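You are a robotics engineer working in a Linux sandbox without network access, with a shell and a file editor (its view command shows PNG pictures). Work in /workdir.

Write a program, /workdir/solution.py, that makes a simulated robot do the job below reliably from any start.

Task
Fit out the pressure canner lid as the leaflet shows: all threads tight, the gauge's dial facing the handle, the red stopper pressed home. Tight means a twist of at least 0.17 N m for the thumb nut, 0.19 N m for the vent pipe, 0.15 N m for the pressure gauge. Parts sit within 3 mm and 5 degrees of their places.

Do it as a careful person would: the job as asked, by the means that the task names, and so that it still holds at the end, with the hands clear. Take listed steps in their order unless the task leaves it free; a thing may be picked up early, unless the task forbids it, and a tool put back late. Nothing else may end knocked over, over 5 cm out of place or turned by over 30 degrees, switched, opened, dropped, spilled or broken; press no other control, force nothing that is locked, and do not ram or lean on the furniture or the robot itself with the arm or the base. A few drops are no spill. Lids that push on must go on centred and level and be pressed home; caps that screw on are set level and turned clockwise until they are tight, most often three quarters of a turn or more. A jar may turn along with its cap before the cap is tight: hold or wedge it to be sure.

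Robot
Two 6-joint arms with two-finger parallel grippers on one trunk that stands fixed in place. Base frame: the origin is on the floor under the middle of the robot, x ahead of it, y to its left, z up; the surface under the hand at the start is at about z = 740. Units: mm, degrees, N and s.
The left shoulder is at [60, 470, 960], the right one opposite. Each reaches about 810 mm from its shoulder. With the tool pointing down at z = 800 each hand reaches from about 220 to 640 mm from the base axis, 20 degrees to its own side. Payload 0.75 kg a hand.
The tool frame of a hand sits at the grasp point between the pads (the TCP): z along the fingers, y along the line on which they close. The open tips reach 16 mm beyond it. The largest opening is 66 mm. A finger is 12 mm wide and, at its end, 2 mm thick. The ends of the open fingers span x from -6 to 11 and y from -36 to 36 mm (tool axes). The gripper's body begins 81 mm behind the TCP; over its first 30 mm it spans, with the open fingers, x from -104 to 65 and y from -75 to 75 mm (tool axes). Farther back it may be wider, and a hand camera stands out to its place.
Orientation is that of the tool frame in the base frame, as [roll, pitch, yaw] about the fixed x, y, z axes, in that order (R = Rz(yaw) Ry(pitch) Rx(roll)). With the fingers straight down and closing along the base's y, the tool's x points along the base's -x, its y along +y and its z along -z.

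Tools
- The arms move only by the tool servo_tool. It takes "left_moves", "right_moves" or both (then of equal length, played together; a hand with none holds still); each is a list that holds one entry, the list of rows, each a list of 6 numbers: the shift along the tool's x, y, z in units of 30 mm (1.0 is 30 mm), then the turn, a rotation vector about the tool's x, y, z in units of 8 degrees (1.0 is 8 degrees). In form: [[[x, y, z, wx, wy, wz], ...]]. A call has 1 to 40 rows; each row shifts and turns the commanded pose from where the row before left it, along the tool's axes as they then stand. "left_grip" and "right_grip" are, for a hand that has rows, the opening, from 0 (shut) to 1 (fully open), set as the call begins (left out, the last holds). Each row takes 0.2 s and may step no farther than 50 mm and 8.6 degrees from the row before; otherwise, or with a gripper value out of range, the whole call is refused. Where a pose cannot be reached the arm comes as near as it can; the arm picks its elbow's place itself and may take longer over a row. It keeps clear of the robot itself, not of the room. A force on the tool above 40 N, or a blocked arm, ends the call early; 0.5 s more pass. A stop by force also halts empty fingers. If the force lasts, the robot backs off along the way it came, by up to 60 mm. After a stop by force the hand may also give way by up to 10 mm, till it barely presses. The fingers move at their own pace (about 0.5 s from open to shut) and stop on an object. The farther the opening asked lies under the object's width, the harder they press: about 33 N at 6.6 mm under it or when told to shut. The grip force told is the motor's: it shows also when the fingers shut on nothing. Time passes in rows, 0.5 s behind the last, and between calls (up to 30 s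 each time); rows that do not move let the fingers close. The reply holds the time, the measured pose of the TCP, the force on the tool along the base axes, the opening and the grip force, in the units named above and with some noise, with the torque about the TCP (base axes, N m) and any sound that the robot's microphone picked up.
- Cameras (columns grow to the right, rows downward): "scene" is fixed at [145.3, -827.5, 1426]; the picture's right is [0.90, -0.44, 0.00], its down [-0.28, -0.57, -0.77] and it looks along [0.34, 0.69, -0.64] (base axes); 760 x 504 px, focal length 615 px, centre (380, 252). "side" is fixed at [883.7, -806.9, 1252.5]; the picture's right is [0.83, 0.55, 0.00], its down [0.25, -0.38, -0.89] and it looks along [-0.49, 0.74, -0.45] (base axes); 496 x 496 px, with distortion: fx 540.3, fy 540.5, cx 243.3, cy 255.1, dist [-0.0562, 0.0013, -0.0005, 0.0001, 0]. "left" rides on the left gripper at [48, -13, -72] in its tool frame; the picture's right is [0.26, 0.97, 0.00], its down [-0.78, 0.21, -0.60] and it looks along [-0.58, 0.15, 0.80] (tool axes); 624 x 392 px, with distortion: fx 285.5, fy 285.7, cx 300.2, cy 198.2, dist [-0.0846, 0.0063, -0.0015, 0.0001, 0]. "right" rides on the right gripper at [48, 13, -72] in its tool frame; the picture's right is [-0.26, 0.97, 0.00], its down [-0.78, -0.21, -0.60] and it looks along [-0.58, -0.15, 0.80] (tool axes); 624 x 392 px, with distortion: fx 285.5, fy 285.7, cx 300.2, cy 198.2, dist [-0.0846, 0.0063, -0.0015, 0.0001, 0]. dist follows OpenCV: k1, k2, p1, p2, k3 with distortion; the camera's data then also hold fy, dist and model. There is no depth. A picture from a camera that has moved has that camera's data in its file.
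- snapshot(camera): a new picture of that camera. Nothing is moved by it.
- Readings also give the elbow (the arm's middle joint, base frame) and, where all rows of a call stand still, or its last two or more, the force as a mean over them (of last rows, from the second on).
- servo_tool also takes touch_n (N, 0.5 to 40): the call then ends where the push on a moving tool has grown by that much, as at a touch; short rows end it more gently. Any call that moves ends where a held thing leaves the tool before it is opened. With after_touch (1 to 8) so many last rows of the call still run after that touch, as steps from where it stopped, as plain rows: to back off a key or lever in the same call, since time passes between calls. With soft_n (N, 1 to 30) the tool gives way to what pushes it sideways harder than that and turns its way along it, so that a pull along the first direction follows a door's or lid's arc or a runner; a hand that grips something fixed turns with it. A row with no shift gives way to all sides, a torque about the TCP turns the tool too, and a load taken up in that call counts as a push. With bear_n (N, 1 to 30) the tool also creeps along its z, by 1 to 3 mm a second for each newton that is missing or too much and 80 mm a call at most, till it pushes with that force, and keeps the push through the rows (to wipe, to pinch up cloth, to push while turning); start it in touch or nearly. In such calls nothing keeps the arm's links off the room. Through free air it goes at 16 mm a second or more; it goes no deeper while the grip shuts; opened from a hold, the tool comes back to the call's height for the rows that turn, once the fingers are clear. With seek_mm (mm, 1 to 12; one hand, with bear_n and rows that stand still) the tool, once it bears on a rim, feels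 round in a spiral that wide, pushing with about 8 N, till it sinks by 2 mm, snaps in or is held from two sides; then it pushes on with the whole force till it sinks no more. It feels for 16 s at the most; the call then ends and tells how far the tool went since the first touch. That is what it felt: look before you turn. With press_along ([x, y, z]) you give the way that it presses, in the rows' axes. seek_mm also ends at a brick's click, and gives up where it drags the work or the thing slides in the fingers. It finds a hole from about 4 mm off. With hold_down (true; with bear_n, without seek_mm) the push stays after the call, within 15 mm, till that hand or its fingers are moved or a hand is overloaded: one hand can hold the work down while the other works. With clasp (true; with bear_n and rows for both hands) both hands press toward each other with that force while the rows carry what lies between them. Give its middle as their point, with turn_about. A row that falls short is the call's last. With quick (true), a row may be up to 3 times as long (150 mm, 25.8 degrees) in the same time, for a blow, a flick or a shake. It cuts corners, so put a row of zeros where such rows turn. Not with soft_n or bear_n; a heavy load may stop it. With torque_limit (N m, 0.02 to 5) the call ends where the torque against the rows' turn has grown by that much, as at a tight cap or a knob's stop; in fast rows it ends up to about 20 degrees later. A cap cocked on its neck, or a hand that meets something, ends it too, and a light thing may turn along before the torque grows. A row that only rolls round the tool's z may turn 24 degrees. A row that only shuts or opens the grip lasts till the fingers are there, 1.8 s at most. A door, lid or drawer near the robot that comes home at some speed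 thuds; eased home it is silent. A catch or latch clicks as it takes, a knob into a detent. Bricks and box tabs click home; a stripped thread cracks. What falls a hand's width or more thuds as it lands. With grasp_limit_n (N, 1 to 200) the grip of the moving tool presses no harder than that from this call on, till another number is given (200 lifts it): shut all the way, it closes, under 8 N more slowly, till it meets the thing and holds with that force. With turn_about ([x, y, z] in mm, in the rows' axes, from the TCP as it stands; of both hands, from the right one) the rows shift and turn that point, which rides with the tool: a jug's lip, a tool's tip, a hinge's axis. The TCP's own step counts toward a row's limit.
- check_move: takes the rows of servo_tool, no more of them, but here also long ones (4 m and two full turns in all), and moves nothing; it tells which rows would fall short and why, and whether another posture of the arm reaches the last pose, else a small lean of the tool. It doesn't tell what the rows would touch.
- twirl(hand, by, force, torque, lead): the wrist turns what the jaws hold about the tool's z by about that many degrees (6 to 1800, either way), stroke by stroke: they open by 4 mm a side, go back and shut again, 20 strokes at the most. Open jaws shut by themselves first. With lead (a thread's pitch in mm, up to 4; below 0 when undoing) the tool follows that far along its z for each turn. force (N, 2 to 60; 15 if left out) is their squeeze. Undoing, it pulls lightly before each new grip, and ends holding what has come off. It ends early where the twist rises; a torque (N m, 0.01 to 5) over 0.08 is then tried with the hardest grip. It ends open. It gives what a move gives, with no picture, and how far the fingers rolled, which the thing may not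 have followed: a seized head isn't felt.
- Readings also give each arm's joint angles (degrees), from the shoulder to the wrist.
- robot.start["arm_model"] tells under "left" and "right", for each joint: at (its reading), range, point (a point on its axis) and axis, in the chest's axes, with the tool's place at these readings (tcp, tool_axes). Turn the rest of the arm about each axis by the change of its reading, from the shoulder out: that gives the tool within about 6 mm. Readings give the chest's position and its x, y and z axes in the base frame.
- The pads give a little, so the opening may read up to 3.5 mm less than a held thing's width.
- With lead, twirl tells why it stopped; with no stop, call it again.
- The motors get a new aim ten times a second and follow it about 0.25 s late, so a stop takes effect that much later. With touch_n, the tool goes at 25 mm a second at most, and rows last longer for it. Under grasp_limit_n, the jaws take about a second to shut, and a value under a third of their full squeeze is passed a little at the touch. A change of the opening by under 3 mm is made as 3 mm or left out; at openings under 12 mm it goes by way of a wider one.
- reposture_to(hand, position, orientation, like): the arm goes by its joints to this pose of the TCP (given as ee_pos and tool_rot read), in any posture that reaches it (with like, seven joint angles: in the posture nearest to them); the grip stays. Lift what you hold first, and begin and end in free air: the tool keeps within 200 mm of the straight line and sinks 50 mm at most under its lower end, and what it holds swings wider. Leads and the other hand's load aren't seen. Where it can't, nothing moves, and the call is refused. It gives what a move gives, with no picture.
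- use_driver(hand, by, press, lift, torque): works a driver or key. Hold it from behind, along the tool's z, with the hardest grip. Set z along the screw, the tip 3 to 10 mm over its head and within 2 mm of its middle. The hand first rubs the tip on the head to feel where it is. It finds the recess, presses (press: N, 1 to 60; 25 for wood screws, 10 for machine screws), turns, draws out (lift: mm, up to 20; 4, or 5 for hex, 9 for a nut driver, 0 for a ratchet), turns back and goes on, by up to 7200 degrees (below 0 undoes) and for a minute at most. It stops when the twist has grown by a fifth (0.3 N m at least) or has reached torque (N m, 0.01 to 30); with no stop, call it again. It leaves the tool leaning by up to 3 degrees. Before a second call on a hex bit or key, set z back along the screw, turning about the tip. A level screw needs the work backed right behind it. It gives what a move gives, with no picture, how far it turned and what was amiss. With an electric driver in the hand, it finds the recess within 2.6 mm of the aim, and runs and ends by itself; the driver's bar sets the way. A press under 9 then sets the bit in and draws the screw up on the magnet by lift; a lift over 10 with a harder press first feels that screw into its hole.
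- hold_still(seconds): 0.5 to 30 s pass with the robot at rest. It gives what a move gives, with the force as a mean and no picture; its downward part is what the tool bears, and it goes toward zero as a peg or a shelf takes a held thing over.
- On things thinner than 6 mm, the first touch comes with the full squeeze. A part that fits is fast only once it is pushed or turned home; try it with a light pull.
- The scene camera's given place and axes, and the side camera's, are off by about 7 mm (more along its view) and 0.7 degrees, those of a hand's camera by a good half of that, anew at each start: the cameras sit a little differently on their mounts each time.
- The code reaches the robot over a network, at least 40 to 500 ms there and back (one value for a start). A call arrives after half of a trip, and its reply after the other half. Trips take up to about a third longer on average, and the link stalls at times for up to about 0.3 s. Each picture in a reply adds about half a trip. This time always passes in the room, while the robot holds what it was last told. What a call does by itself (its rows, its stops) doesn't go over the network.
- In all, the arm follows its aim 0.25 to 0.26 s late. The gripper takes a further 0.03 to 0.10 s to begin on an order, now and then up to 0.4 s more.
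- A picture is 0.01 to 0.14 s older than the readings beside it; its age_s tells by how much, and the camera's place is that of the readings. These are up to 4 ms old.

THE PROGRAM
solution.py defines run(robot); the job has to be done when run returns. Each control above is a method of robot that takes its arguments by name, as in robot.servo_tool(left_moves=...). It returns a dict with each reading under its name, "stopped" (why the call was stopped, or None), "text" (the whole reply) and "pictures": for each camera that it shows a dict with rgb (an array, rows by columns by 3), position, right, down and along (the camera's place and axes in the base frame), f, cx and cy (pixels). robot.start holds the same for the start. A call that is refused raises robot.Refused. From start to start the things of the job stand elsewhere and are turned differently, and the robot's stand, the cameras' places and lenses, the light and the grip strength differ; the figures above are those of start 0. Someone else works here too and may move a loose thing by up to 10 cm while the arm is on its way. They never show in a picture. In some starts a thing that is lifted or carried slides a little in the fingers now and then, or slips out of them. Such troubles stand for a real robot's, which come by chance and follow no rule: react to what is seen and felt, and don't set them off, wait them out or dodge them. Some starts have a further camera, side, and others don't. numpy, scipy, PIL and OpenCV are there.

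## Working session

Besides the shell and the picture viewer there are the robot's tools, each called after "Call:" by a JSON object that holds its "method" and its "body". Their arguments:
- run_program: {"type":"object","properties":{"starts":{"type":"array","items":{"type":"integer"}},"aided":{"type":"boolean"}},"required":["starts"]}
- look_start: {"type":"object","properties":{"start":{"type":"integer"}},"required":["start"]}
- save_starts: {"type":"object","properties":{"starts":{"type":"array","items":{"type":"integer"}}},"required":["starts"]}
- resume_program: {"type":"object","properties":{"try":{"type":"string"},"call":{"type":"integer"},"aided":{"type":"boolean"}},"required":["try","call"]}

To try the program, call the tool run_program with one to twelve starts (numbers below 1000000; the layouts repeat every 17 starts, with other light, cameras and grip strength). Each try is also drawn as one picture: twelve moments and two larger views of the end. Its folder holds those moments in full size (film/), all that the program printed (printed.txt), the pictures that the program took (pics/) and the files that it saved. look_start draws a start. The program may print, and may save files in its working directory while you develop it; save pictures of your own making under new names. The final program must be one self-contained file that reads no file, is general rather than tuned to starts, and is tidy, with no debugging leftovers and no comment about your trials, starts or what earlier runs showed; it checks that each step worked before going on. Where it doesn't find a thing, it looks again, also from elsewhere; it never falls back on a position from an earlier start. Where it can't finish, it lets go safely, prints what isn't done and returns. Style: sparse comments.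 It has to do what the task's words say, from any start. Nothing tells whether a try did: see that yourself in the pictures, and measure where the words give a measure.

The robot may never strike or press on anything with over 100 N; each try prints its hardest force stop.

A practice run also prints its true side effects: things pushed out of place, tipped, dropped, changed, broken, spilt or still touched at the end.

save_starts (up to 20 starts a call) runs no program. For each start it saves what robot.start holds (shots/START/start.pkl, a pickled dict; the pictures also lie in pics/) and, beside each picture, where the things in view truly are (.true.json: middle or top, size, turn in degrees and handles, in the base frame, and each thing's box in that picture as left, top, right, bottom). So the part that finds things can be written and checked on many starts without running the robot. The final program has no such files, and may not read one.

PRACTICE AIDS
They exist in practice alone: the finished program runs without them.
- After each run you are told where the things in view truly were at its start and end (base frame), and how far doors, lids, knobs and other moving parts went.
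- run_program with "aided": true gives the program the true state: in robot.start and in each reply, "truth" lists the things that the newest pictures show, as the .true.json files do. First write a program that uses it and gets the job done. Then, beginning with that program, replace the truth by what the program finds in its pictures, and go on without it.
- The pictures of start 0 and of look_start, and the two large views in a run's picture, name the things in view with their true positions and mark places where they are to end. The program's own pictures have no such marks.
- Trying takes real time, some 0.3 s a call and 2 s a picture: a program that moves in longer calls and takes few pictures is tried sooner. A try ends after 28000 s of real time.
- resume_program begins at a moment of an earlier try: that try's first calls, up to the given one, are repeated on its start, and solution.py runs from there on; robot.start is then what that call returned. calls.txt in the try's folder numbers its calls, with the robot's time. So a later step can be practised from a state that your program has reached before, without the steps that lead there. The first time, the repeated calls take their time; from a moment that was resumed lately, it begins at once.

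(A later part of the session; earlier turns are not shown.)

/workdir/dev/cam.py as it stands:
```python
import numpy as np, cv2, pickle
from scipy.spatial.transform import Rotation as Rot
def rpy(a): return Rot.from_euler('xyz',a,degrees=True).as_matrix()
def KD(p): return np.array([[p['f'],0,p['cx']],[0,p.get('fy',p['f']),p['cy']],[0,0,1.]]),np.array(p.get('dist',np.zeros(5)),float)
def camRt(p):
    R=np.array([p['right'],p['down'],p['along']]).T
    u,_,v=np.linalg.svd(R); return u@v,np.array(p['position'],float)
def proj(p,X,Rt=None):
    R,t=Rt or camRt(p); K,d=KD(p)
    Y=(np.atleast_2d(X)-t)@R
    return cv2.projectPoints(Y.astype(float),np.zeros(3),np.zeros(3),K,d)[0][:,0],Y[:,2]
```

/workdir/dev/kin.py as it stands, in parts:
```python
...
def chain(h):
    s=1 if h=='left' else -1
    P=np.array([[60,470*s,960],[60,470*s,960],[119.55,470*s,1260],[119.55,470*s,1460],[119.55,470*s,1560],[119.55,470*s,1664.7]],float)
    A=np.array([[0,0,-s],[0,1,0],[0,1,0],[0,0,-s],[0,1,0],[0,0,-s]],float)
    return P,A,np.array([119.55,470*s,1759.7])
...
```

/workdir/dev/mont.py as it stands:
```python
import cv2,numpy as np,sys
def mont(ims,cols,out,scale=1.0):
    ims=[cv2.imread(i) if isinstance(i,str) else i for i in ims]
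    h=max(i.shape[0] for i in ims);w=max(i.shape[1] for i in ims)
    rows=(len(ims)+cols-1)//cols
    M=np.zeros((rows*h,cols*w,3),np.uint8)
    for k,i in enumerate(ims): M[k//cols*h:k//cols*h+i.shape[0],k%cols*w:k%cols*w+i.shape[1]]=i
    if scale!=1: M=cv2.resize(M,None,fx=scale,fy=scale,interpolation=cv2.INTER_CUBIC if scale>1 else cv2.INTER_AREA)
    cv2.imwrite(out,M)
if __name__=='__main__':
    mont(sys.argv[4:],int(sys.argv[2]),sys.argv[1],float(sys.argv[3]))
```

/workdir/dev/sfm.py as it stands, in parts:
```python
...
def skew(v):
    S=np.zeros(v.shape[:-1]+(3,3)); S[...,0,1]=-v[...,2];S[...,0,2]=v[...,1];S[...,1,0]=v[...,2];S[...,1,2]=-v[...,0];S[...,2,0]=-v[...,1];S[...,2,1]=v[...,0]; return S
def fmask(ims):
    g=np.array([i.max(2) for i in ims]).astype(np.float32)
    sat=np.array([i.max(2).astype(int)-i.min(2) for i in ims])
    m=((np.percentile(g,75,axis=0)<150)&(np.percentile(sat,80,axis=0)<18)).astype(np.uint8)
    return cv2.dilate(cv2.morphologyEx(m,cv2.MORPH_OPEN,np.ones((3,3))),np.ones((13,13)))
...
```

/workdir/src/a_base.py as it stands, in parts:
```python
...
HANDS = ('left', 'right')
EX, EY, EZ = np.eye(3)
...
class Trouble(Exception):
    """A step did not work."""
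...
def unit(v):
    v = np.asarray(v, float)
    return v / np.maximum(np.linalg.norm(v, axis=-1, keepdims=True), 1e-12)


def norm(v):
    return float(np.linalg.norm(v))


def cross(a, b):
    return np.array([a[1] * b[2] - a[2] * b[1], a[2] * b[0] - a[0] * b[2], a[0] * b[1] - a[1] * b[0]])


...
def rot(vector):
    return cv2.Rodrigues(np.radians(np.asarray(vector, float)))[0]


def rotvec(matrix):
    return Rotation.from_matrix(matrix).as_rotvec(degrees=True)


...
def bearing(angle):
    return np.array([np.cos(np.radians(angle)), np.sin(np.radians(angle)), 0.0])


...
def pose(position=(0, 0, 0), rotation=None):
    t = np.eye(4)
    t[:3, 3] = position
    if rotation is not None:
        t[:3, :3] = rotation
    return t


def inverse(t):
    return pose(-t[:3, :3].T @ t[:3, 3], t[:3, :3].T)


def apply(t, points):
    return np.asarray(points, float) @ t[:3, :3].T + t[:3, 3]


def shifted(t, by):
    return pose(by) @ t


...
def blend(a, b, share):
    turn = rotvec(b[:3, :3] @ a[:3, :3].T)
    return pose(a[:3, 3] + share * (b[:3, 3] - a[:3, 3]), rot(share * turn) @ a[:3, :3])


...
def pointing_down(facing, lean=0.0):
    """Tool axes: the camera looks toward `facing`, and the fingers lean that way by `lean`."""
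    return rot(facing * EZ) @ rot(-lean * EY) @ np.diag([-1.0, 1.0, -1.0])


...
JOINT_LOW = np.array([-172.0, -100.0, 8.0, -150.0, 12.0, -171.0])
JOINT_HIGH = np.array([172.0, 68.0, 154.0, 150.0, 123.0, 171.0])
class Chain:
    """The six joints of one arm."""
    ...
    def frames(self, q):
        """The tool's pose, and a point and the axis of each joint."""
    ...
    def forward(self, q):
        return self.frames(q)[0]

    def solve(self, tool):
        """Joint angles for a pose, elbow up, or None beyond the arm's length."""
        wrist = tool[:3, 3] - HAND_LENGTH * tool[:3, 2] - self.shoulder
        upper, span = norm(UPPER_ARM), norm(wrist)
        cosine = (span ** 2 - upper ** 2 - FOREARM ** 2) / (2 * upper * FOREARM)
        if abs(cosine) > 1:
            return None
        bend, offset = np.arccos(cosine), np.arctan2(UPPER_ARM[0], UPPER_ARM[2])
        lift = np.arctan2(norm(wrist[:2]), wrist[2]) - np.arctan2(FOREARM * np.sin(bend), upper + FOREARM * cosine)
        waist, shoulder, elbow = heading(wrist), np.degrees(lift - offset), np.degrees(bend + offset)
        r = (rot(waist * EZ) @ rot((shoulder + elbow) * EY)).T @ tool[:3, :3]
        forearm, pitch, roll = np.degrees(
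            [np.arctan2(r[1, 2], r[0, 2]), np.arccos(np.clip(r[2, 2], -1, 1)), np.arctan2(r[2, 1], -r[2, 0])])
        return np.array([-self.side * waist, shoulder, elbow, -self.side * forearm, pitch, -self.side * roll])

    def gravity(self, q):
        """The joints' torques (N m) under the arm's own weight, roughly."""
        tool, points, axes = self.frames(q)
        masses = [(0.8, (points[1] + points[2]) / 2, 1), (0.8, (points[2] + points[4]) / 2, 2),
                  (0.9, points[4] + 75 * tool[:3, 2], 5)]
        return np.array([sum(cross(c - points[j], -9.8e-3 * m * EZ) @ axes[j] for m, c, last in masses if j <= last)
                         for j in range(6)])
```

```bash
cd /workdir; cat > src/b_calib.py <<'E'


# ---------------------------------------------------------------- cameras and calibration

CAMERA_MOUNT = {'left': pose([48.35, -12.85, -72.3], rot([-31.17, -23.98, 72.40])),
                'right': pose([48.35, 12.85, -72.3], rot([-25.68, -33.38, 100.87]))}


class ArmModel:
    """Where an arm's tool and camera truly are, given its motor readings."""

    # joint offsets, joint sag per N m, shift and turn of the camera on its mount
    SPREAD = np.array([1.5, 1, 1, 3, 3, 3, 1e-3, 0.03, 0.05, 0.3, 0.3, 1e-3, 5, 5, 5, 0.45, 0.45, 0.45])
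    PRIOR = np.array([0, 0, 0, 0, 0, 0, 0, 0.0, 0.0, -0.25, -0.15, 0, 0, 0, 0, 0, 0, 0])

    def __init__(self, hand):
        self.hand, self.chain, self.values = hand, Chain(hand), self.PRIOR.copy()

    def true_angles(self, q):
        return q + self.values[:6] + self.values[6:12] * self.chain.gravity(q)

    def tool(self, q):
        return self.chain.forward(self.true_angles(q))

    def mount(self):
        nominal = CAMERA_MOUNT[self.hand]
        return pose(nominal[:3, 3] + self.values[12:15], rot(self.values[15:]) @ nominal[:3, :3])

    def motor_angles(self, tool):
        """The readings at which the tool is truly at this pose, or None."""
        q = self.chain.solve(tool)
        return None if q is None else q - self.values[:6] - self.values[6:12] * self.chain.gravity(q)

    def camera_slopes(self, q):
        """The camera's pose, and how it turns (rad) and shifts with each of the values."""
        tool, points, axes = self.chain.frames(self.true_angles(q))
        camera = tool @ self.mount()
        joints = np.radians(np.vstack([axes.T, np.cross(axes, camera[:3, 3] - points).T]))
        none = np.zeros((3, 3))
        mount = np.block([[none, np.radians(tool[:3, :3])], [tool[:3, :3], none]])
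        return camera, np.hstack([joints, joints * self.chain.gravity(q), mount])


class View:
    """One picture of a hand's camera, with the readings that belong to it."""

    def __init__(self, picture, model, q, opening):
        self.rgb, self.model, self.q, self.opening = np.asarray(picture['rgb']), model, q, opening
        self.matrix = np.array([[picture['f'], 0, picture['cx']], [0, picture.get('fy', picture['f']), picture['cy']],
                                [0, 0, 1.0]])
        self.dist = np.array(picture.get('dist', np.zeros(5)), float)
        self.shape = self.rgb.shape[:2]
        self.update()

    def update(self):
        self.tool = self.model.tool(self.q)
        self.camera = self.tool @ self.model.mount()
        self.eye = self.camera[:3, 3]

    def project(self, points):
        """Pixels of points; those behind the camera or far beside it land outside the picture."""
        local = (np.asarray(points, float) - self.eye) @ self.camera[:3, :3]
        depth = np.maximum(local[..., 2], 1e-3)
        x, y = local[..., 0] / depth, local[..., 1] / depth
        r2 = np.minimum(x * x + y * y, 4.0)
        k1, k2, p1, p2, k3 = self.dist
        gain = 1 + r2 * (k1 + r2 * (k2 + r2 * k3))
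        xc, yc = np.clip(x, -2, 2), np.clip(y, -2, 2)
        u = x * gain + 2 * p1 * xc * yc + p2 * (r2 + 2 * xc * xc)
        v = y * gain + 2 * p2 * xc * yc + p1 * (r2 + 2 * yc * yc)
        return np.clip(np.stack([u, v], -1) * np.diag(self.matrix)[:2] + self.matrix[:2, 2], -5e3, 5e3)

    def undistort(self, pixels):
        pixels = np.asarray(pixels, float).reshape(-1, 1, 2)
        return cv2.undistortPointsIter(pixels, self.matrix, self.dist, None, None, (3, 20, 1e-6))[:, 0]

    def rays(self, pixels):
        flat = self.undistort(pixels)
        return unit(np.column_stack([flat, np.ones(len(flat))]) @ self.camera[:3, :3].T)

    def on_level(self, pixels, z):
        rays = self.rays(pixels)
        return self.eye + rays * ((z - self.eye[2]) / np.minimum(rays[:, 2], -1e-3))[:, None]


def feature_tracks(views, masks):
    """Points seen in three views or more: rough places, and rows of (view, point, x, y)."""
    sift = cv2.SIFT_create(1200, contrastThreshold=0.015, enable_precise_upscale=True)
    found = []
    for view, mask in zip(views, masks):
        keys, marks = sift.detectAndCompute(cv2.cvtColor(view.rgb, cv2.COLOR_RGB2GRAY), mask.astype(np.uint8))
        if len(keys) < 10:
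            found.append(None)
            continue
        pixels, spot = np.unique(np.array([k.pt for k in keys]), axis=0, return_inverse=True)
        marks = np.sqrt(marks / marks.sum(1, keepdims=True))
        found.append((view.undistort(pixels), view.rays(pixels), spot.ravel(), marks))
    parent = {}

    def root(a):
        while parent.setdefault(a, a) != a:
            a = parent[a]
        return a

    for i, j in itertools.combinations([k for k, f in enumerate(found) if f], 2):
        (flat_i, rays_i, spot_i, marks_i), (flat_j, rays_j, spot_j, marks_j) = found[i], found[j]
        plane = unit(np.cross(views[i].eye - views[j].eye, rays_i[spot_i]))
        alike = (marks_i @ marks_j.T) * (np.abs(plane @ rays_j[spot_j].T) < 0.2)
        rows, best = np.arange(len(alike)), alike.argmax(1)
        first, mutual = alike[rows, best], alike.argmax(0)[best] == rows
        alike[rows, best] = 0
        good = mutual & (1 - first < 0.6 * (1 - alike.max(1)))
        a, b = spot_i[good], spot_j[best[good]]
        if len(a) < 14:
            continue
        _, keep = cv2.findEssentialMat(flat_i[a], flat_j[b], np.eye(3), cv2.RANSAC, 0.99, 0.003, 300)
        if keep is not None and keep.sum() >= max(12, 0.3 * len(a)):
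            for m, n in zip(a[keep[:, 0] > 0], b[keep[:, 0] > 0]):
                parent[root((i, m))] = root((j, n))
    tracks = {}
    for node in list(parent):
        tracks.setdefault(root(node), []).append(node)
    points, seen = [], []
    for track in tracks.values():
        if len(track) < 3 or len({i for i, _ in track}) < len(track):
            continue
        rays, eyes = np.array([found[i][1][m] for i, m in track]), np.array([views[i].eye for i, _ in track])
        across = np.eye(3) - rays[:, :, None] * rays[:, None]
        if np.linalg.eigvalsh(across.mean(0))[0] < 0.004:
            continue
        point = np.linalg.solve(across.sum(0), np.einsum('nij,nj->i', across, eyes))
        if ((point - eyes) * rays).sum(1).min() > 80:
            seen += [(i, len(points), *found[i][0][m]) for i, m in track]
            points.append(point)
    return np.array(points), np.array(seen)


def adjust(views, points, seen, rounds=22):
    """Fits both arm models and the points to the sightings. Returns the points and each sighting's miss (px)."""
    models = list(dict.fromkeys(v.model for v in views))
    size, count = len(ArmModel.SPREAD), len(views)
    which, point = seen[:, 0].astype(int), seen[:, 1].astype(int)
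    play = np.zeros((count, 6))
    stiffness = 1 / np.r_[np.tile(ArmModel.SPREAD, len(models)), np.tile([6e-4] * 3 + [0.2] * 3, count)] ** 2
    focal, rows = views[0].matrix[0, 0], np.repeat(np.arange(2 * len(seen)), 9)
    columns = np.repeat(np.hstack([6 * which[:, None] + np.arange(6), 6 * count + 3 * point[:, None] + np.arange(3)]), 2, 0)
    for step in range(rounds):
        slopes = np.hstack([np.zeros((6 * count, size * len(models))), np.eye(6 * count)])
        cameras = np.zeros((count, 4, 4))
        for i, view in enumerate(views):
            k = size * models.index(view.model)
            camera, slopes[6 * i:6 * i + 6, k:k + size] = view.model.camera_slopes(view.q)
            cameras[i] = pose(camera[:3, 3] + play[i, 3:], rot(np.degrees(play[i, :3])) @ camera[:3, :3])
        offset, back = points[point] - cameras[which, :3, 3], cameras[which, :3, :3].transpose(0, 2, 1)
        local = np.einsum('nij,nj->ni', back, offset)
        depth = np.maximum(local[:, 2:], 20)
        miss = focal * (local[:, :2] / depth - seen[:, 2:])
        length = np.linalg.norm(miss, axis=1)
        weight = 1 / (0.4 * np.sqrt(1 + (length / max(0.5, 12 * 0.75 ** step)) ** 2))
        lens = np.concatenate([np.eye(2) / depth[:, :, None], -(local[:, :2] / depth ** 2)[:, :, None]], 2)
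        by_point = focal * weight[:, None, None] * lens @ back
        blocks = np.concatenate([by_point @ skew(offset), -by_point, by_point], 2)
        jacobian = sparse.csr_matrix((blocks.ravel(), (rows, columns.ravel())))
        by_camera, by_points = jacobian[:, :6 * count], jacobian[:, 6 * count:]
        own = np.tile(1e-5 * np.eye(3), (len(points), 1, 1))
        np.add.at(own, point, by_point.transpose(0, 2, 1) @ by_point)
        own = sparse.bsr_matrix((np.linalg.inv(own), np.arange(len(points)), np.arange(len(points) + 1)))
        shared, residual = by_camera.T @ by_points, (miss * weight[:, None]).ravel()
        pull = by_points.T @ residual
        normal = slopes.T @ (by_camera.T @ by_camera - shared @ own @ shared.T).toarray() @ slopes + np.diag(stiffness)
        drift = np.r_[np.ravel([m.values - m.PRIOR for m in models]), play.ravel()]
        change = -np.linalg.solve(normal, slopes.T @ (by_camera.T @ residual - shared @ (own @ pull)) + stiffness * drift)
        points = points - (own @ (pull + shared.T @ (slopes @ change))).reshape(-1, 3)
        for k, model in enumerate(models):
            model.values = model.values + change[size * k:size * (k + 1)]
        play += change[size * len(models):].reshape(-1, 6)
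    for view in views:
        view.update()
    return points, length, play, np.linalg.inv(normal)
E
cat > dev/lib.py <<'E'
import glob,sys,pickle,time,os
sys.path.insert(0,'/workdir/dev')
from mont import mont
exec(compile(''.join(open(f).read() for f in sorted(glob.glob('/workdir/src/*.py'))),'/tmp/all.py','exec'))
open('/tmp/all.py','w').write(''.join(open(f).read() for f in sorted(glob.glob('/workdir/src/*.py'))))
np.set_printoptions(precision=2,suppress=True,linewidth=220)
def rpy(a): return Rotation.from_euler('xyz',a,degrees=True).as_matrix()
E
cat > dev/t2.py <<'E'
exec(open('/workdir/dev/lib.py').read())
from sfm import fmask
from cam import camRt
for run in('runs/003_start3','runs/003_start7'):
  L=pickle.load(open(run+'/log.pkl','rb')); log=L['log']
  M={h:fmask([p['rgb'] for c,p,r in log if c==h])==0 for h in HANDS}
  for sel,src in((log[::2],0),(log[::2],1),(log[1::2],0),(log[1::2],1),(log[::4],0)):
    mod={h:ArmModel(h) for h in HANDS}
    def q(c,p,r):
        if src==0: return mod[c].chain.solve(pose(r[c+'_ee_pos'],rpy(r[c+'_tool_rot'])))
        R,t=camRt(p); return mod[c].chain.solve(pose(t,R)@inverse(CAMERA_MOUNT[c]))
    V=[View(p,mod[c],q(c,p,r),66) for c,p,r in sel]
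    t=time.time();P,S=feature_tracks(V,[M[c] for c,p,r in sel]);t1=time.time()
    P,e,play,C=adjust(V,P,S)
    print(run,src,len(V),len(P),len(S),'med %.3f inl %.2f'%(np.median(e),(e<1.2).mean()),'play',np.degrees(play[:,:3]).std(0)*10,play[:,3:].std(0),'t %.1f %.1f'%(t1-t,time.time()-t1))
    for h in HANDS: print('   ',mod[h].values)
    print('   sd',np.sqrt(np.diag(C))[:18])
E
python3 dev/t2.py
```

```text
runs/003_start3 0 36 717 3935 med 0.316 inl 0.83 play [0.39 0.3  0.41] [0.13 0.18 0.12] t 12.0 0.5
    [-1.04 -0.5   0.39  3.07 -1.91 -0.12  0.    0.03 -0.07 -0.39 -0.4   0.    0.81 -1.5   3.35 -0.34  0.1   0.01]
    [-0.8  -0.5   0.12  2.4  -2.09  0.29  0.    0.02  0.03 -0.46 -0.74  0.   -0.04 -0.36  6.05 -0.02 -0.25  0.01]
   sd [0.03 0.1  0.13 0.02 0.04 0.44 0.   0.01 0.03 0.08 0.1  0.   0.19 0.41 0.34 0.02 0.02 0.44]
runs/003_start3 1 36 725 3996 med 0.321 inl 0.82 play [0.17 0.16 0.23] [0.16 0.13 0.07] t 12.1 0.5
    [-1.08 -0.41  0.01  3.03 -2.   -0.17  0.    0.02  0.04  0.07 -0.25  0.    0.8  -1.32  3.75 -0.34  0.06  0.01]
    [-0.99 -0.54  0.1   2.39 -2.13  0.21  0.    0.02  0.03 -0.13 -0.34  0.    0.1  -0.51  6.45 -0.02 -0.22  0.01]
   sd [0.03 0.1  0.13 0.02 0.04 0.44 0.   0.01 0.03 0.07 0.1  0.   0.19 0.41 0.34 0.02 0.02 0.44]
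runs/003_start3 0 36 718 3839 med 0.327 inl 0.79 play [0.42 0.45 0.47] [0.16 0.13 0.15] t 13.6 0.5
    [-1.13 -0.39  0.32  3.02 -2.02 -0.15  0.    0.02 -0.02 -0.43 -0.45  0.    0.42 -1.04  3.81 -0.3   0.13  0.01]
    [-0.87 -0.36  0.19  2.45 -2.09  0.15  0.    0.01 -0.02 -0.48 -0.53 -0.   -0.27  0.1   7.37  0.07 -0.22  0.  ]
   sd [0.03 0.1  0.13 0.02 0.04 0.44 0.   0.01 0.03 0.06 0.1  0.   0.19 0.4  0.31 0.02 0.02 0.44]
runs/003_start3 1 36 706 3811 med 0.322 inl 0.80 play [0.18 0.16 0.2 ] [0.14 0.13 0.07] t 13.3 0.6
    [-1.08 -0.47  0.05  3.03 -2.01 -0.16  0.    0.02  0.05  0.11 -0.26  0.    0.77 -1.01  4.24 -0.31  0.07  0.01]
    [-0.95 -0.44  0.02  2.41 -2.08  0.27  0.    0.02  0.03 -0.18 -0.27 -0.   -0.1   0.11  6.66  0.08 -0.24  0.01]
   sd [0.03 0.1  0.13 0.02 0.04 0.44 0.   0.01 0.03 0.06 0.1  0.   0.2  0.41 0.32 0.02 0.02 0.44]
runs/003_start3 0 18 357 1680 med 0.256 inl 0.88 play [0.3  0.22 0.23] [0.1 0.1 0.1] t 3.1 0.2
    [-0.99 -0.27  0.11  3.1  -1.78 -0.08  0.    0.02 -0.06 -0.28 -0.39  0.    0.82 -1.62  2.52 -0.37  0.11  0.01]
    [-0.82 -0.36  0.3   2.5  -2.07  0.34  0.    0.01 -0.03 -0.41 -0.26  0.    0.56  0.07  5.72  0.03 -0.38  0.01]
   sd [0.05 0.17 0.18 0.04 0.07 0.45 0.   0.01 0.04 0.1  0.18 0.   0.28 0.48 0.56 0.04 0.04 0.44]
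runs/003_start7 0 36 819 4638 med 0.296 inl 0.84 play [0.27 0.29 0.26] [0.11 0.13 0.11] t 13.3 0.6
    [-0.38 -0.58  0.15  1.05  0.22  2.1   0.    0.01  0.02 -0.21 -0.1  -0.    3.06 -1.03 -3.52  0.2  -0.04 -0.05]
    [-0.19 -0.08 -0.28  0.78  0.61 -2.32  0.   -0.   -0.02 -0.36 -0.35  0.   -5.32 -4.05  6.38 -0.32 -0.14 -0.03]
   sd [0.03 0.1  0.13 0.02 0.04 0.44 0.   0.01 0.03 0.07 0.1  0.   0.17 0.42 0.27 0.02 0.02 0.44]
runs/003_start7 1 36 818 4714 med 0.306 inl 0.82 play [0.17 0.15 0.18] [0.1  0.07 0.06] t 13.4 0.6
    [-0.43 -0.32  0.08  0.98  0.18  2.09  0.    0.   -0.01  0.08 -0.02  0.    3.52 -1.14 -3.43  0.18 -0.05 -0.05]
    [-0.12 -0.18 -0.26  0.79  0.54 -2.21  0.    0.01 -0.02 -0.06 -0.15  0.   -5.16 -3.92  6.91 -0.3  -0.18 -0.03]
   sd [0.03 0.1  0.13 0.02 0.04 0.44 0.   0.01 0.03 0.07 0.1  0.   0.17 0.42 0.27 0.02 0.02 0.44]
runs/003_start7 0 36 763 3944 med 0.317 inl 0.80 play [0.32 0.3  0.28] [0.12 0.12 0.13] t 13.8 0.5
    [-0.35 -0.44  0.24  1.09  0.2   2.04  0.    0.   -0.02 -0.37 -0.14 -0.    3.36 -1.08 -3.23  0.23 -0.12 -0.04]
    [-0.24 -0.16 -0.2   0.74  0.63 -2.27  0.    0.01 -0.02 -0.19 -0.34  0.   -5.27 -3.92  6.15 -0.33 -0.17 -0.03]
   sd [0.03 0.1  0.13 0.03 0.04 0.44 0.   0.01 0.03 0.08 0.09 0.   0.18 0.42 0.34 0.02 0.02 0.44]
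runs/003_start7 1 36 777 4002 med 0.320 inl 0.79 play [0.12 0.13 0.17] [0.1  0.09 0.08] t 13.9 0.5
    [-0.43 -0.3   0.06  0.99  0.19  2.05  0.    0.   -0.01  0.07  0.07 -0.    3.54 -1.15 -2.61  0.18 -0.1  -0.04]
    [-0.13 -0.16 -0.35  0.79  0.49 -2.17  0.    0.    0.01 -0.14  0.04 -0.   -5.21 -3.58  7.   -0.31 -0.14 -0.03]
   sd [0.03 0.1  0.13 0.03 0.04 0.44 0.   0.01 0.03 0.08 0.09 0.   0.17 0.42 0.33 0.02 0.02 0.44]
runs/003_start7 0 18 506 2301 med 0.236 inl 0.88 play [0.19 0.26 0.22] [0.08 0.09 0.11] t 3.7 0.3
    [-0.37 -0.67  0.22  1.04  0.27  2.12  0.    0.01  0.02 -0.05 -0.17 -0.    3.18 -1.27 -3.88  0.16 -0.07 -0.04]
    [-0.16 -0.15 -0.43  0.81  0.66 -2.35  0.   -0.    0.01 -0.48 -0.33  0.   -5.38 -3.96  6.61 -0.3  -0.18 -0.04]
   sd [0.05 0.15 0.19 0.03 0.06 0.45 0.   0.01 0.04 0.11 0.17 0.   0.29 0.46 0.43 0.04 0.04 0.44]
```

```bash
cd /workdir; df -h . | tail -1; python3 - <<'E'
import re
s=open('src/b_calib.py').read()
s=s.replace('''    # joint offsets, joint sag per N m, shift and turn of the camera on its mount
    SPREAD = np.array([1.5, 1, 1, 3, 3, 3, 1e-3, 0.03, 0.05, 0.3, 0.3, 1e-3, 5, 5, 5, 0.45, 0.45, 0.45])
    PRIOR = np.array([0, 0, 0, 0, 0, 0, 0, 0.0, 0.0, -0.25, -0.15, 0, 0, 0, 0, 0, 0, 0])

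    def __init__(self, hand):
        self.hand, self.chain, self.values = hand, Chain(hand), self.PRIOR.copy()
''','''    # joint offsets, joint sag per N m, shift and turn of the camera on its mount, shift of the shoulder
    SPREAD = np.array([1.5, 1, 1, 3, 3, 3, 1e-3, 0.02, 0.03, 0.1, 0.2, 1e-3, 5, 5, 5, 0.45, 0.45, 0.45, 1, 1, 1])

    def __init__(self, hand):
        self.hand, self.chain, self.values = hand, Chain(hand), np.zeros(len(self.SPREAD))
''')
s=s.replace("return self.chain.forward(self.true_angles(q))","return shifted(self.chain.forward(self.true_angles(q)), self.values[18:])")
s=s.replace("rot(self.values[15:])","rot(self.values[15:18])")
s=s.replace("q = self.chain.solve(tool)\n","q = self.chain.solve(shifted(tool, -self.values[18:]))\n")
s=s.replace('''        mount = np.block([[none, np.radians(tool[:3, :3])], [tool[:3, :3], none]])
        return camera, np.hstack''','''        mount = np.block([[none, np.radians(tool[:3, :3]), none], [tool[:3, :3], none, np.eye(3)]])
        return shifted(camera, self.values[18:]), np.hstack''')
s=s.replace("m.values - m.PRIOR for","m.values for")
s=s.replace('''    def __init__(self, picture, model, q, opening):
        self.rgb, self.model, self.q, self.opening = np.asarray(picture['rgb']), model, q, opening
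''','''    def __init__(self, picture, model, opening):
        self.rgb, self.model, self.opening = np.asarray(picture['rgb']), model, opening
        axes = Rotation.from_matrix(np.column_stack([picture[k] for k in ('right', 'down', 'along')])).as_matrix()
        self.q = model.chain.solve(pose(picture['position'], axes) @ inverse(CAMERA_MOUNT[model.hand]), True)
''')
s=s.replace("[6e-4] * 3 + [0.2] * 3","[4e-4] * 3 + [0.15] * 3")
open('src/b_calib.py','w').write(s)
s=open('src/a_base.py').read()
s=s.replace('''    def solve(self, tool):
        """Joint angles for a pose, elbow up, or None beyond the arm's length."""''','''    def solve(self, tool, stretch=False):
        """Joint angles for a pose, elbow up. Beyond the arm's length: None, or the stretched arm."""''')
s=s.replace('''        if abs(cosine) > 1:
            return None
''','''        if abs(cosine) > 1 and not stretch:
            return None
        cosine = np.clip(cosine, -1, 1)
''')
open('src/a_base.py','w').write(s)
E
cat > src/c_arm.py <<'E'


# ---------------------------------------------------------------- moving an arm

FULL_OPENING = 66.0


class Arm:
    """Moves one arm to true poses, leading each joint by what its friction holds back."""

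    def __init__(self, robot, hand):
        self.robot, self.hand, self.model = robot, hand, ArmModel(hand)
        self.chain, self.side = self.model.chain, self.model.chain.side
        self.bias = np.zeros(6)
        self.lead = {1: np.array([0.15, 0.45, 0.55, 0.15, 0.25, 0.2]),
                     -1: np.array([-0.15, -0.8, -0.45, -0.15, -0.35, -0.2])}
        self.read(robot.start)
        self.aim, self.aim_known = self.motors.copy(), True

    def read(self, reply):
        axes = Rotation.from_euler('xyz', reply[self.hand + '_tool_rot'], degrees=True).as_matrix()
        self.motors = self.chain.solve(pose(reply[self.hand + '_ee_pos'], axes), True)
        self.opening, self.reply = float(reply[self.hand + '_grip_width']), reply
        self.force = np.array(reply[self.hand + '_ft_force'])
        self.torque = np.array(reply[self.hand + '_ft_torque'])

    @property
    def q(self):
        return self.motors + self.bias

    @property
    def tool(self):
        return self.model.tool(self.q)

    def look(self):
        view = View(self.robot.snapshot(camera=self.hand)['pictures'][self.hand], self.model, self.opening)
        self.bias = view.q - self.motors
        return view

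    def angles(self, tool):
        """Joint angles for a true pose, or None where the arm can't take it."""
        q = self.model.motor_angles(tool)
        return q if q is not None and np.all((q >= JOINT_LOW) & (q <= JOINT_HIGH)) else None

    def send(self, aims, opening=None, **options):
        """Plays joint aims as rows. Returns why the call was stopped, or None."""
        rows, last = [], self.chain.forward(self.aim)
        for aim in aims:
            goal = self.chain.forward(aim)
            step = inverse(last) @ goal
            parts = int(max(norm(step[:3, 3]) / 49, norm(rotvec(step[:3, :3])) / 8.5)) + 1
            for target in [blend(last, goal, (k + 1) / parts) for k in range(parts)]:
                step, last = inverse(last) @ target, target
                rows.append(np.r_[step[:3, 3] / 30, rotvec(step[:3, :3]) / 8].tolist())
        stopped = self.play(rows, opening, **options)
        if stopped:
            self.forget_aim()
        else:
            self.aim = np.array(aims[-1])
        return stopped

    def play(self, rows, opening=None, **options):
        if opening is not None:
            options[self.hand + '_grip'] = float(np.clip(opening / FULL_OPENING, 0, 1))
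        for k in range(0, len(rows), 40):
            self.read(self.robot.servo_tool(**{self.hand + '_moves': [rows[k:k + 40]]}, **options))
            if self.reply['stopped']:
                break
        return self.reply['stopped']

    def forget_aim(self):
        self.aim, self.aim_known = self.motors.copy(), False

    def follow(self, path, opening=None, free=True, **options):
        """Runs through joint angles, one a row. In free air, it learns the leads on the way."""
        aims, aim, last = [], self.aim.copy(), self.motors
        way, run = np.zeros(6), np.zeros(6)
        for q in np.array(path) - self.bias:
            step = q - last
            moving = np.abs(step) > 0.03
            run = np.where(moving, np.where(np.sign(step) == way, run, 0) + np.abs(step), run)
            way, last = np.where(moving, np.sign(step), way), np.where(moving, q, last)
            aim = np.where(moving, q + np.where(way > 0, self.lead[1], self.lead[-1]), aim)
            aims.append(aim)
        stopped = self.send(aims, opening, **options)
        if free and not stopped:
            self.learn(way, run)
        return stopped

    def learn(self, way, run):
        lag, sure = self.aim - self.motors, run > 0.5
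        if not self.aim_known:
            self.aim = np.where(sure, self.motors + np.where(way > 0, self.lead[1], self.lead[-1]), self.aim)
            self.aim_known = sure[1:3].all()
            return
        for sign in (1, -1):
            change = np.where((way == sign) & (run > 0.1), np.clip(lag - self.lead[sign], -1, 1), 0)
            self.lead[sign] = self.lead[sign] + np.where(sure, 0.6, 0.4) * change
            self.lead[-sign] = self.lead[-sign] + 0.15 * change

    def line(self, goal, pace=25.0, spin=8.0, start=None):
        """Joint angles along a straight way of the tool."""
        start = self.tool if start is None else start
        step = inverse(start) @ goal
        parts = int(max(norm(step[:3, 3]) / pace, norm(rotvec(step[:3, :3])) / spin)) + 1
        path = [self.model.motor_angles(blend(start, goal, (k + 1) / parts)) for k in range(parts)]
        if any(q is None for q in path):
            raise Trouble('a pose is beyond the reach of the %s arm' % self.hand)
        return path

    def sweep(self, goal, pace=40.0, start=None):
        """Joint angles along a straight way of the joints."""
        start = self.q if start is None else start
        tools = [self.chain.forward(start + (goal - start) * share) for share in np.linspace(0, 1, 7)]
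        steps = [inverse(a) @ b for a, b in zip(tools, tools[1:])]
        parts = int(6 * max(max(norm(s[:3, 3]) / pace, norm(rotvec(s[:3, :3])) / 7.5) for s in steps)) + 1
        return [start + (goal - start) * (k + 1) / parts for k in range(parts)]

    def move(self, goal, pace=25.0, opening=None, free=True, **options):
        return self.follow(self.line(goal, pace), opening, free, **options)

    def settle(self, goal, point=(0, 0, 0), within=0.5, height=1.5, tries=6):
        """Corrects until a point of the tool is where the goal has it. The wrist does the finest steps."""
        for _ in range(tries):
            here, target = apply(self.tool, point), apply(goal, point)
            miss, skewed = target - here, rotvec(goal[:3, :3] @ self.tool[:3, :3].T)
            if norm(miss[:2]) < within and abs(miss[2]) < height and norm(skewed) < 1.0:
                return True
            _, points, axes = self.chain.frames(self.model.true_angles(self.q))
            slopes = np.vstack([np.radians(np.cross(axes, here - points)).T, axes.T])
            weights = 1 / np.array([within, within, height, 1.0, 1.0, 1.0])
            wanted, best = weights * np.r_[miss, skewed], None
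            for joints in ([3, 4, 5], [0, 3, 4, 5], [1, 3, 4, 5], [2, 3, 4, 5], [0, 1, 3, 4, 5], [0, 2, 3, 4, 5], range(6)):
                part = weights[:, None] * slopes[:, joints]
                step = np.linalg.lstsq(part, wanted, rcond=None)[0]
                cost = norm(part @ step - wanted) ** 2 + (0.06 ** 2) * (part ** 2).sum()
                if best is None or cost < best[0]:
                    best = cost, list(joints), step
            q = self.q.copy()
            q[best[1]] += best[2]
            if self.follow([q]):
                break
        return False

    def grip(self, opening, force=200.0):
        self.play([[0.0] * 6], opening, grasp_limit_n=force)
        return self.opening
E
cat > dev/rec.py <<'E'


import pickle, time
class Rec:
    def __init__(s, robot):
        s.r=robot; s.start=robot.start; s.Refused=robot.Refused; s.log=[]; s.n=0; s.truth={}; s.notes=[]
    def __getattr__(s, name):
        def f(**k):
            s.n+=1
            r=getattr(s.r,name)(**k)
            d={a:b for a,b in r.items() if a not in('pictures',)}
            d['pictures']={c:{a:b for a,b in p.items() if a!='rgb'} for c,p in r.get('pictures',{}).items()}
            s.log.append((name,k,d)); s.lastreply=r
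            return r
        return f
    def save(s):
        pickle.dump(dict(log=s.log,notes=s.notes,start={a:b for a,b in s.start.items() if a!='pictures'}),open('log.pkl','wb'))
np.set_printoptions(precision=2,suppress=True,linewidth=220)
def run(robot):
    r=Rec(robot)
    try: experiment(r)
    finally: r.save()
E
cat > dev/mk.sh <<'E'
#!/bin/bash
cd /workdir; cat src/*.py dev/rec.py "$@" > solution.py; python3 -c "import ast;ast.parse(open('solution.py').read())"
E
chmod +x dev/mk.sh
cat >> dev/lib.py <<'E'
def load(run,models=None):
    """views (in order) and the log"""
    if not run.startswith('runs/'): run=glob.glob('/workdir/runs/%s*'%run)[0]
    L=pickle.load(open(run+'/log.pkl','rb'))
    pngs=[f for f in sorted(glob.glob(run+'/pics/*.png'),key=lambda f:int(os.path.basename(f).split('_')[0])) if not os.path.basename(f).startswith('000')]
    models=models or {h:ArmModel(h) for h in HANDS}
    V=[];last=L['start'];k=0
    for n,(name,kw,d) in enumerate(L['log']):
        if 'left_ee_pos' in d: last=d
        for c,p in d['pictures'].items():
            f=pngs[k];k+=1; assert c in f
            if c in HANDS:
                p=dict(p,rgb=cv2.imread(f)[...,::-1].copy()); v=View(p,models[c],last[c+'_grip_width']); v.call=n+1; v.file=f; v.truth=d.get('truth'); V.append(v)
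    return V,L,models
E
cat > dev/e5.py <<'E'
SURVEY=[(330,330,1000,0,0,0),(250,400,950,-10,-20,0),(470,400,950,-35,-10,15),(460,200,930,30,-10,-10),(330,100,1000,-20,-5,0),
 (400,70,930,-60,10,-15),(450,150,1000,-20,35,10),(350,20,950,40,15,20),(270,150,900,-30,15,-20),(500,300,900,-85,0,10)]
def experiment(r):
    arms={h:Arm(r,h) for h in HANDS}
    def to(a,T,**k):
        q=a.angles(T)
        if q is None: print('unreachable',T[:3,3]); return False
        s=a.follow(a.sweep(q),**k)
        if s: print(s)
        return True
    park=lambda a: to(a,pose([250,450*a.side,1030],pointing_down(0)))
    for a in arms.values(): park(a)
    V=[]
    for a in arms.values():
        for x,y,z,f,l,b in SURVEY:
            R=rot(f*a.side*EZ)@rot(b*a.side*EX)@pointing_down(0,l)
            if to(a,pose([x,y*a.side,z],R)): V.append(a.look())
        park(a)
    T={t['name']:np.array(t['centre']) for t in r.start['truth']}
    rng=np.random.default_rng(0)
    def close(a,p,facings,z,lean=0):
        for f in facings:
            R=pointing_down(f,lean); G=pose([p[0],p[1],z],R)
            G=shifted(G,-bearing(f)*(z-16-p[2])*0.35)
            if a.angles(G) is None: print('skip',p,f); continue
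            to(a,shifted(G,30*EZ)); a.move(G); e0=a.tool[:3,3]-G[:3,3]; n=r.n; ok=a.settle(G); print(e0,r.n-n,ok,a.tool[:3,3]-G[:3,3],rotvec(a.tool[:3,:3]@G[:3,:3].T)); a.look()
        a.move(shifted(a.tool,60*EZ))
    a=arms['left']; lid=T['canner lid']
    close(a,T['bridge handle'],(0,-90,90),830)
    close(a,T['vent pipe'],(0,-90,90),810)
    close(a,T['safety stopper'],(0,-90,90),800)
    close(a,T['thumb nut'],(0,-90),800)
    close(a,T['sealing washer'],(0,-90),800)
    close(a,lid+[0,58,0],(0,-90),860)
    close(a,lid+[0,58,20],(-45,),870,30)
    close(a,lid+[-70,0,0],(0,-90),850)
    to(a,pose([lid[0]-60,lid[1]+60,880],pointing_down(-30)))
    for o in(66,50,35,25,12,0): a.grip(o); a.look()
    a.grip(66); park(a); print(a.lead)
    a=arms['right']
    close(a,T['pressure gauge'],(0,-90,90),830)
    close(a,T['pressure regulator'],(0,90),840)
    close(a,T['weight ring'],(0,90),810)
    close(a,lid+[-50,-50,0],(0,90),850)
    close(a,lid+[0,-58,20],(45,),870,30)
    close(a,lid+[75,0,0],(45,),870,30)
    to(a,pose([lid[0]-60,lid[1]-60,880],pointing_down(30)))
    for o in(66,35,0): a.grip(o); a.look()
    a.grip(66); print(a.lead)
    G=a.chain.forward(a.aim+[3,-3,-3,0,0,0]); J=list(a.aim[:2])+[0]+list(a.aim[2:])
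    a.read(r.reposture_to(hand='right',position=list(G[:3,3]),orientation=list(Rotation.from_matrix(G[:3,:3]).as_euler('xyz',degrees=True)),like=J)); print(a.reply['clock'],a.aim+[3,-3,-3,0,0,0]-a.motors)
    a.aim=a.aim+[3,-3,-3,0,0,0]; a.send([a.aim]); print(a.reply['clock'],a.aim-a.motors)
    close(a,lid+[-50,-50,0],(0,),850)
    park(a)
E
dev/mk.sh dev/e5.py
```

```text
/dev/vda        252G  1.6G   80G   2% /
```

Call:
{"method": "run_program", "body": {"starts": [7], "aided": true}}

```text
start 7: the program ran to its end; ended at 327 s after 302 calls; force stops 0; side effects: none; picture: runs/005_start7/film.png
truly, at the start (base frame, mm): canner lid middle [406.0, 19.0, 780.0], turned -90.0 degrees; bridge handle middle [550.0, 289.0, 763.0], turned 38.0 degrees; sealing washer middle [375.0, 310.0, 759.0], turned -90.0 degrees; sealing washer middle [375.0, 250.0, 759.0], turned -90.0 degrees; pressure regulator middle [281.0, -238.0, 773.0], turned 161.0 degrees; weight ring middle [399.0, -377.0, 755.0], turned 94.0 degrees; weight ring middle [328.0, -378.0, 755.0], turned 89.0 degrees; thumb nut middle [310.0, 368.0, 758.0], turned 61.0 degrees; thumb nut middle [265.0, 349.0, 758.0], turned 159.0 degrees; vent pipe middle [445.0, 373.0, 759.0], turned 67.0 degrees; pressure gauge middle [512.0, -240.0, 761.0], turned 114.0 degrees; safety stopper middle [328.0, 404.0, 751.0], turned -178.0 degrees; canner parts board middle [405.0, 280.0, 751.0], turned -90.0 degrees; canner lid leaflet middle [684.0, -34.0, 873.0], turned -88.0 degrees; canner parts board middle [403.0, -277.0, 749.0], turned -94.0 degrees
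truly, at the end (base frame, mm): canner lid middle [406.0, 19.0, 780.0], turned -90.0 degrees; bridge handle middle [550.0, 289.0, 763.0], turned 38.0 degrees; sealing washer middle [375.0, 310.0, 759.0], turned -90.0 degrees; sealing washer middle [375.0, 250.0, 759.0], turned -90.0 degrees; pressure regulator middle [281.0, -238.0, 773.0], turned 161.0 degrees; weight ring middle [399.0, -377.0, 755.0], turned 94.0 degrees; weight ring middle [328.0, -378.0, 755.0], turned 89.0 degrees; thumb nut middle [310.0, 368.0, 758.0], turned 61.0 degrees; thumb nut middle [265.0, 349.0, 758.0], turned 159.0 degrees; vent pipe middle [445.0, 373.0, 759.0], turned 67.0 degrees; pressure gauge middle [512.0, -240.0, 761.0], turned 114.0 degrees; safety stopper middle [328.0, 404.0, 751.0], turned -178.0 degrees; canner parts board middle [405.0, 280.0, 751.0], turned -90.0 degrees; canner parts board middle [403.0, -277.0, 749.0], turned -94.0 degrees; blue t-shirt middle [585.0, -566.0, 768.0], its own corners (two of the hem, then the upper outer ends) [[522.0, -548.0, 742.0], [551.0, -635.0, 742.0], [581.0, -662.0, 741.0], [541.0, -484.0, 741.0]], the middle of its top edge [685.0, -587.0, 742.0], 20% lying open
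unreachable [350.  20. 950.]
unreachable [350. -20. 950.]
[ 2.22 -4.49  0.86] 6 False [ 1.31 -0.79 -0.07] [-0.4  -0.63 -0.23]
[-1.27  0.34  2.22] 2 True [ 0.13  0.14 -0.58] [-0.3  -0.48  0.17]
[1.31 3.32 4.54] 6 False [0.12 0.82 0.54] [ 0.25 -0.33 -0.19]
[0.66 0.75 0.28] 2 True [0.16 0.45 0.08] [-0.47 -0.06  0.07]
[-1.62 -0.23  0.45] 3 True [-0.02 -0.32  0.55] [-0.38 -0.64  0.2 ]
[-1.69  0.82  0.48] 3 True [ 0.22  0.44 -0.93] [ 0.04 -0.73 -0.2 ]
[-1.29 -1.65 -0.23] 3 True [-0.1   0.07  0.47] [ 0.49 -0.61  0.06]
[-0.79  0.87 -1.35] 4 True [-0.29  0.28  0.14] [ 0.18 -0.08  0.18]
[-0.39  0.55  0.1 ] 2 True [-0.19  0.35 -0.  ] [-0.02 -0.22  0.04]
[0.39 1.51 0.11] 6 False [-1.2  -0.01 -0.99] [-0.7   0.04 -0.49]
[-2.47  1.5  -0.53] 2 True [ 0.34 -0.08 -0.13] [-0.37 -0.59  0.17]
[ 2.87 -1.31  1.34] 6 False [0.46 0.07 0.23] [-0.06  0.28 -0.11]
[ 1.57 -0.53  1.24] 4 True [-0.33  0.37  0.84] [ 0.1   0.03 -0.24]
[-1.23  1.3  -1.58] 4 True [ 0.07  0.01 -0.17] [ 0.05 -0.12 -0.13]
[-0.87  0.88  1.45] 6 False [-0.07 -0.32 -1.04] [-0.42  0.15 -0.04]
[ 0.56  0.33 -0.7 ] 3 True [ 0.36 -0.17 -0.3 ] [-0.26 -0.59  0.1 ]
[-0.04 -0.7   0.38] 3 True [-0.34  0.2  -1.02] [ 0.23  0.09 -0.19]
[0.69 0.28 0.25] 6 False [ 0.59 -0.31  1.44] [-0.68 -0.32 -0.09]
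{1: array([-0.07,  0.8 , -0.06,  0.59,  0.54,  0.45]), -1: array([-0.09, -0.44, -0.88,  0.32,  0.  ,  0.24])}
[ 0.18  2.17 -1.42] 6 False [-0.41 -0.02 -0.51] [-0.62 -0.34  0.05]
[0.61 2.86 2.43] 5 True [-0.39  0.27 -1.37] [-0.75 -0.27  0.03]
[1.94 0.22 1.57] 4 True [ 0.24 -0.18 -0.43] [ 0.51 -0.43 -0.01]
[ 1.09 -1.48  0.98] 5 True [-0.42  0.13 -0.43] [ 0.57 -0.78  0.11]
[ 0.35 -0.91  1.87] 6 False [ 0.24 -1.61 -1.23] [-0.36  0.1  -0.08]
[0.41 1.69 1.04] 6 False [-0.69  0.79 -0.06] [-0.35 -0.2   0.74]
[-0.17  1.27 -2.58] 6 False [-0.67 -0.73  0.53] [-0.04 -0.2  -0.1 ]
[ 4.54 -4.6  -1.17] 6 False [0.94 0.5  1.13] [0.63 0.68 0.21]
[-0.95  0.3   3.85] 1 True [0.15 0.19 0.14] [-0.18 -0.14  0.01]
[1.16 0.42 2.68] 6 False [ 0.16  0.13 -1.93] [ 0.6  -0.09  0.14]
[-1.03 -2.21 -3.94] 3 True [-0.14 -0.21 -1.34] [-0.26  0.78  0.35]
{1: array([ 0.14,  0.71,  0.3 , -0.07,  0.07,  0.17]), -1: array([-0.27, -1.07, -0.57, -0.12, -0.23, -0.21])}
314.5 [-0.16 -2.03 -0.86 -0.02 -0.1  -0.07]
315.2 [-0.16 -2.01 -0.58  0.02 -0.09 -0.08]
[ 0.07 -0.77 -3.95] 6 False [ 0.18  0.73 -0.44] [ 0.14 -0.04 -0.03]
```

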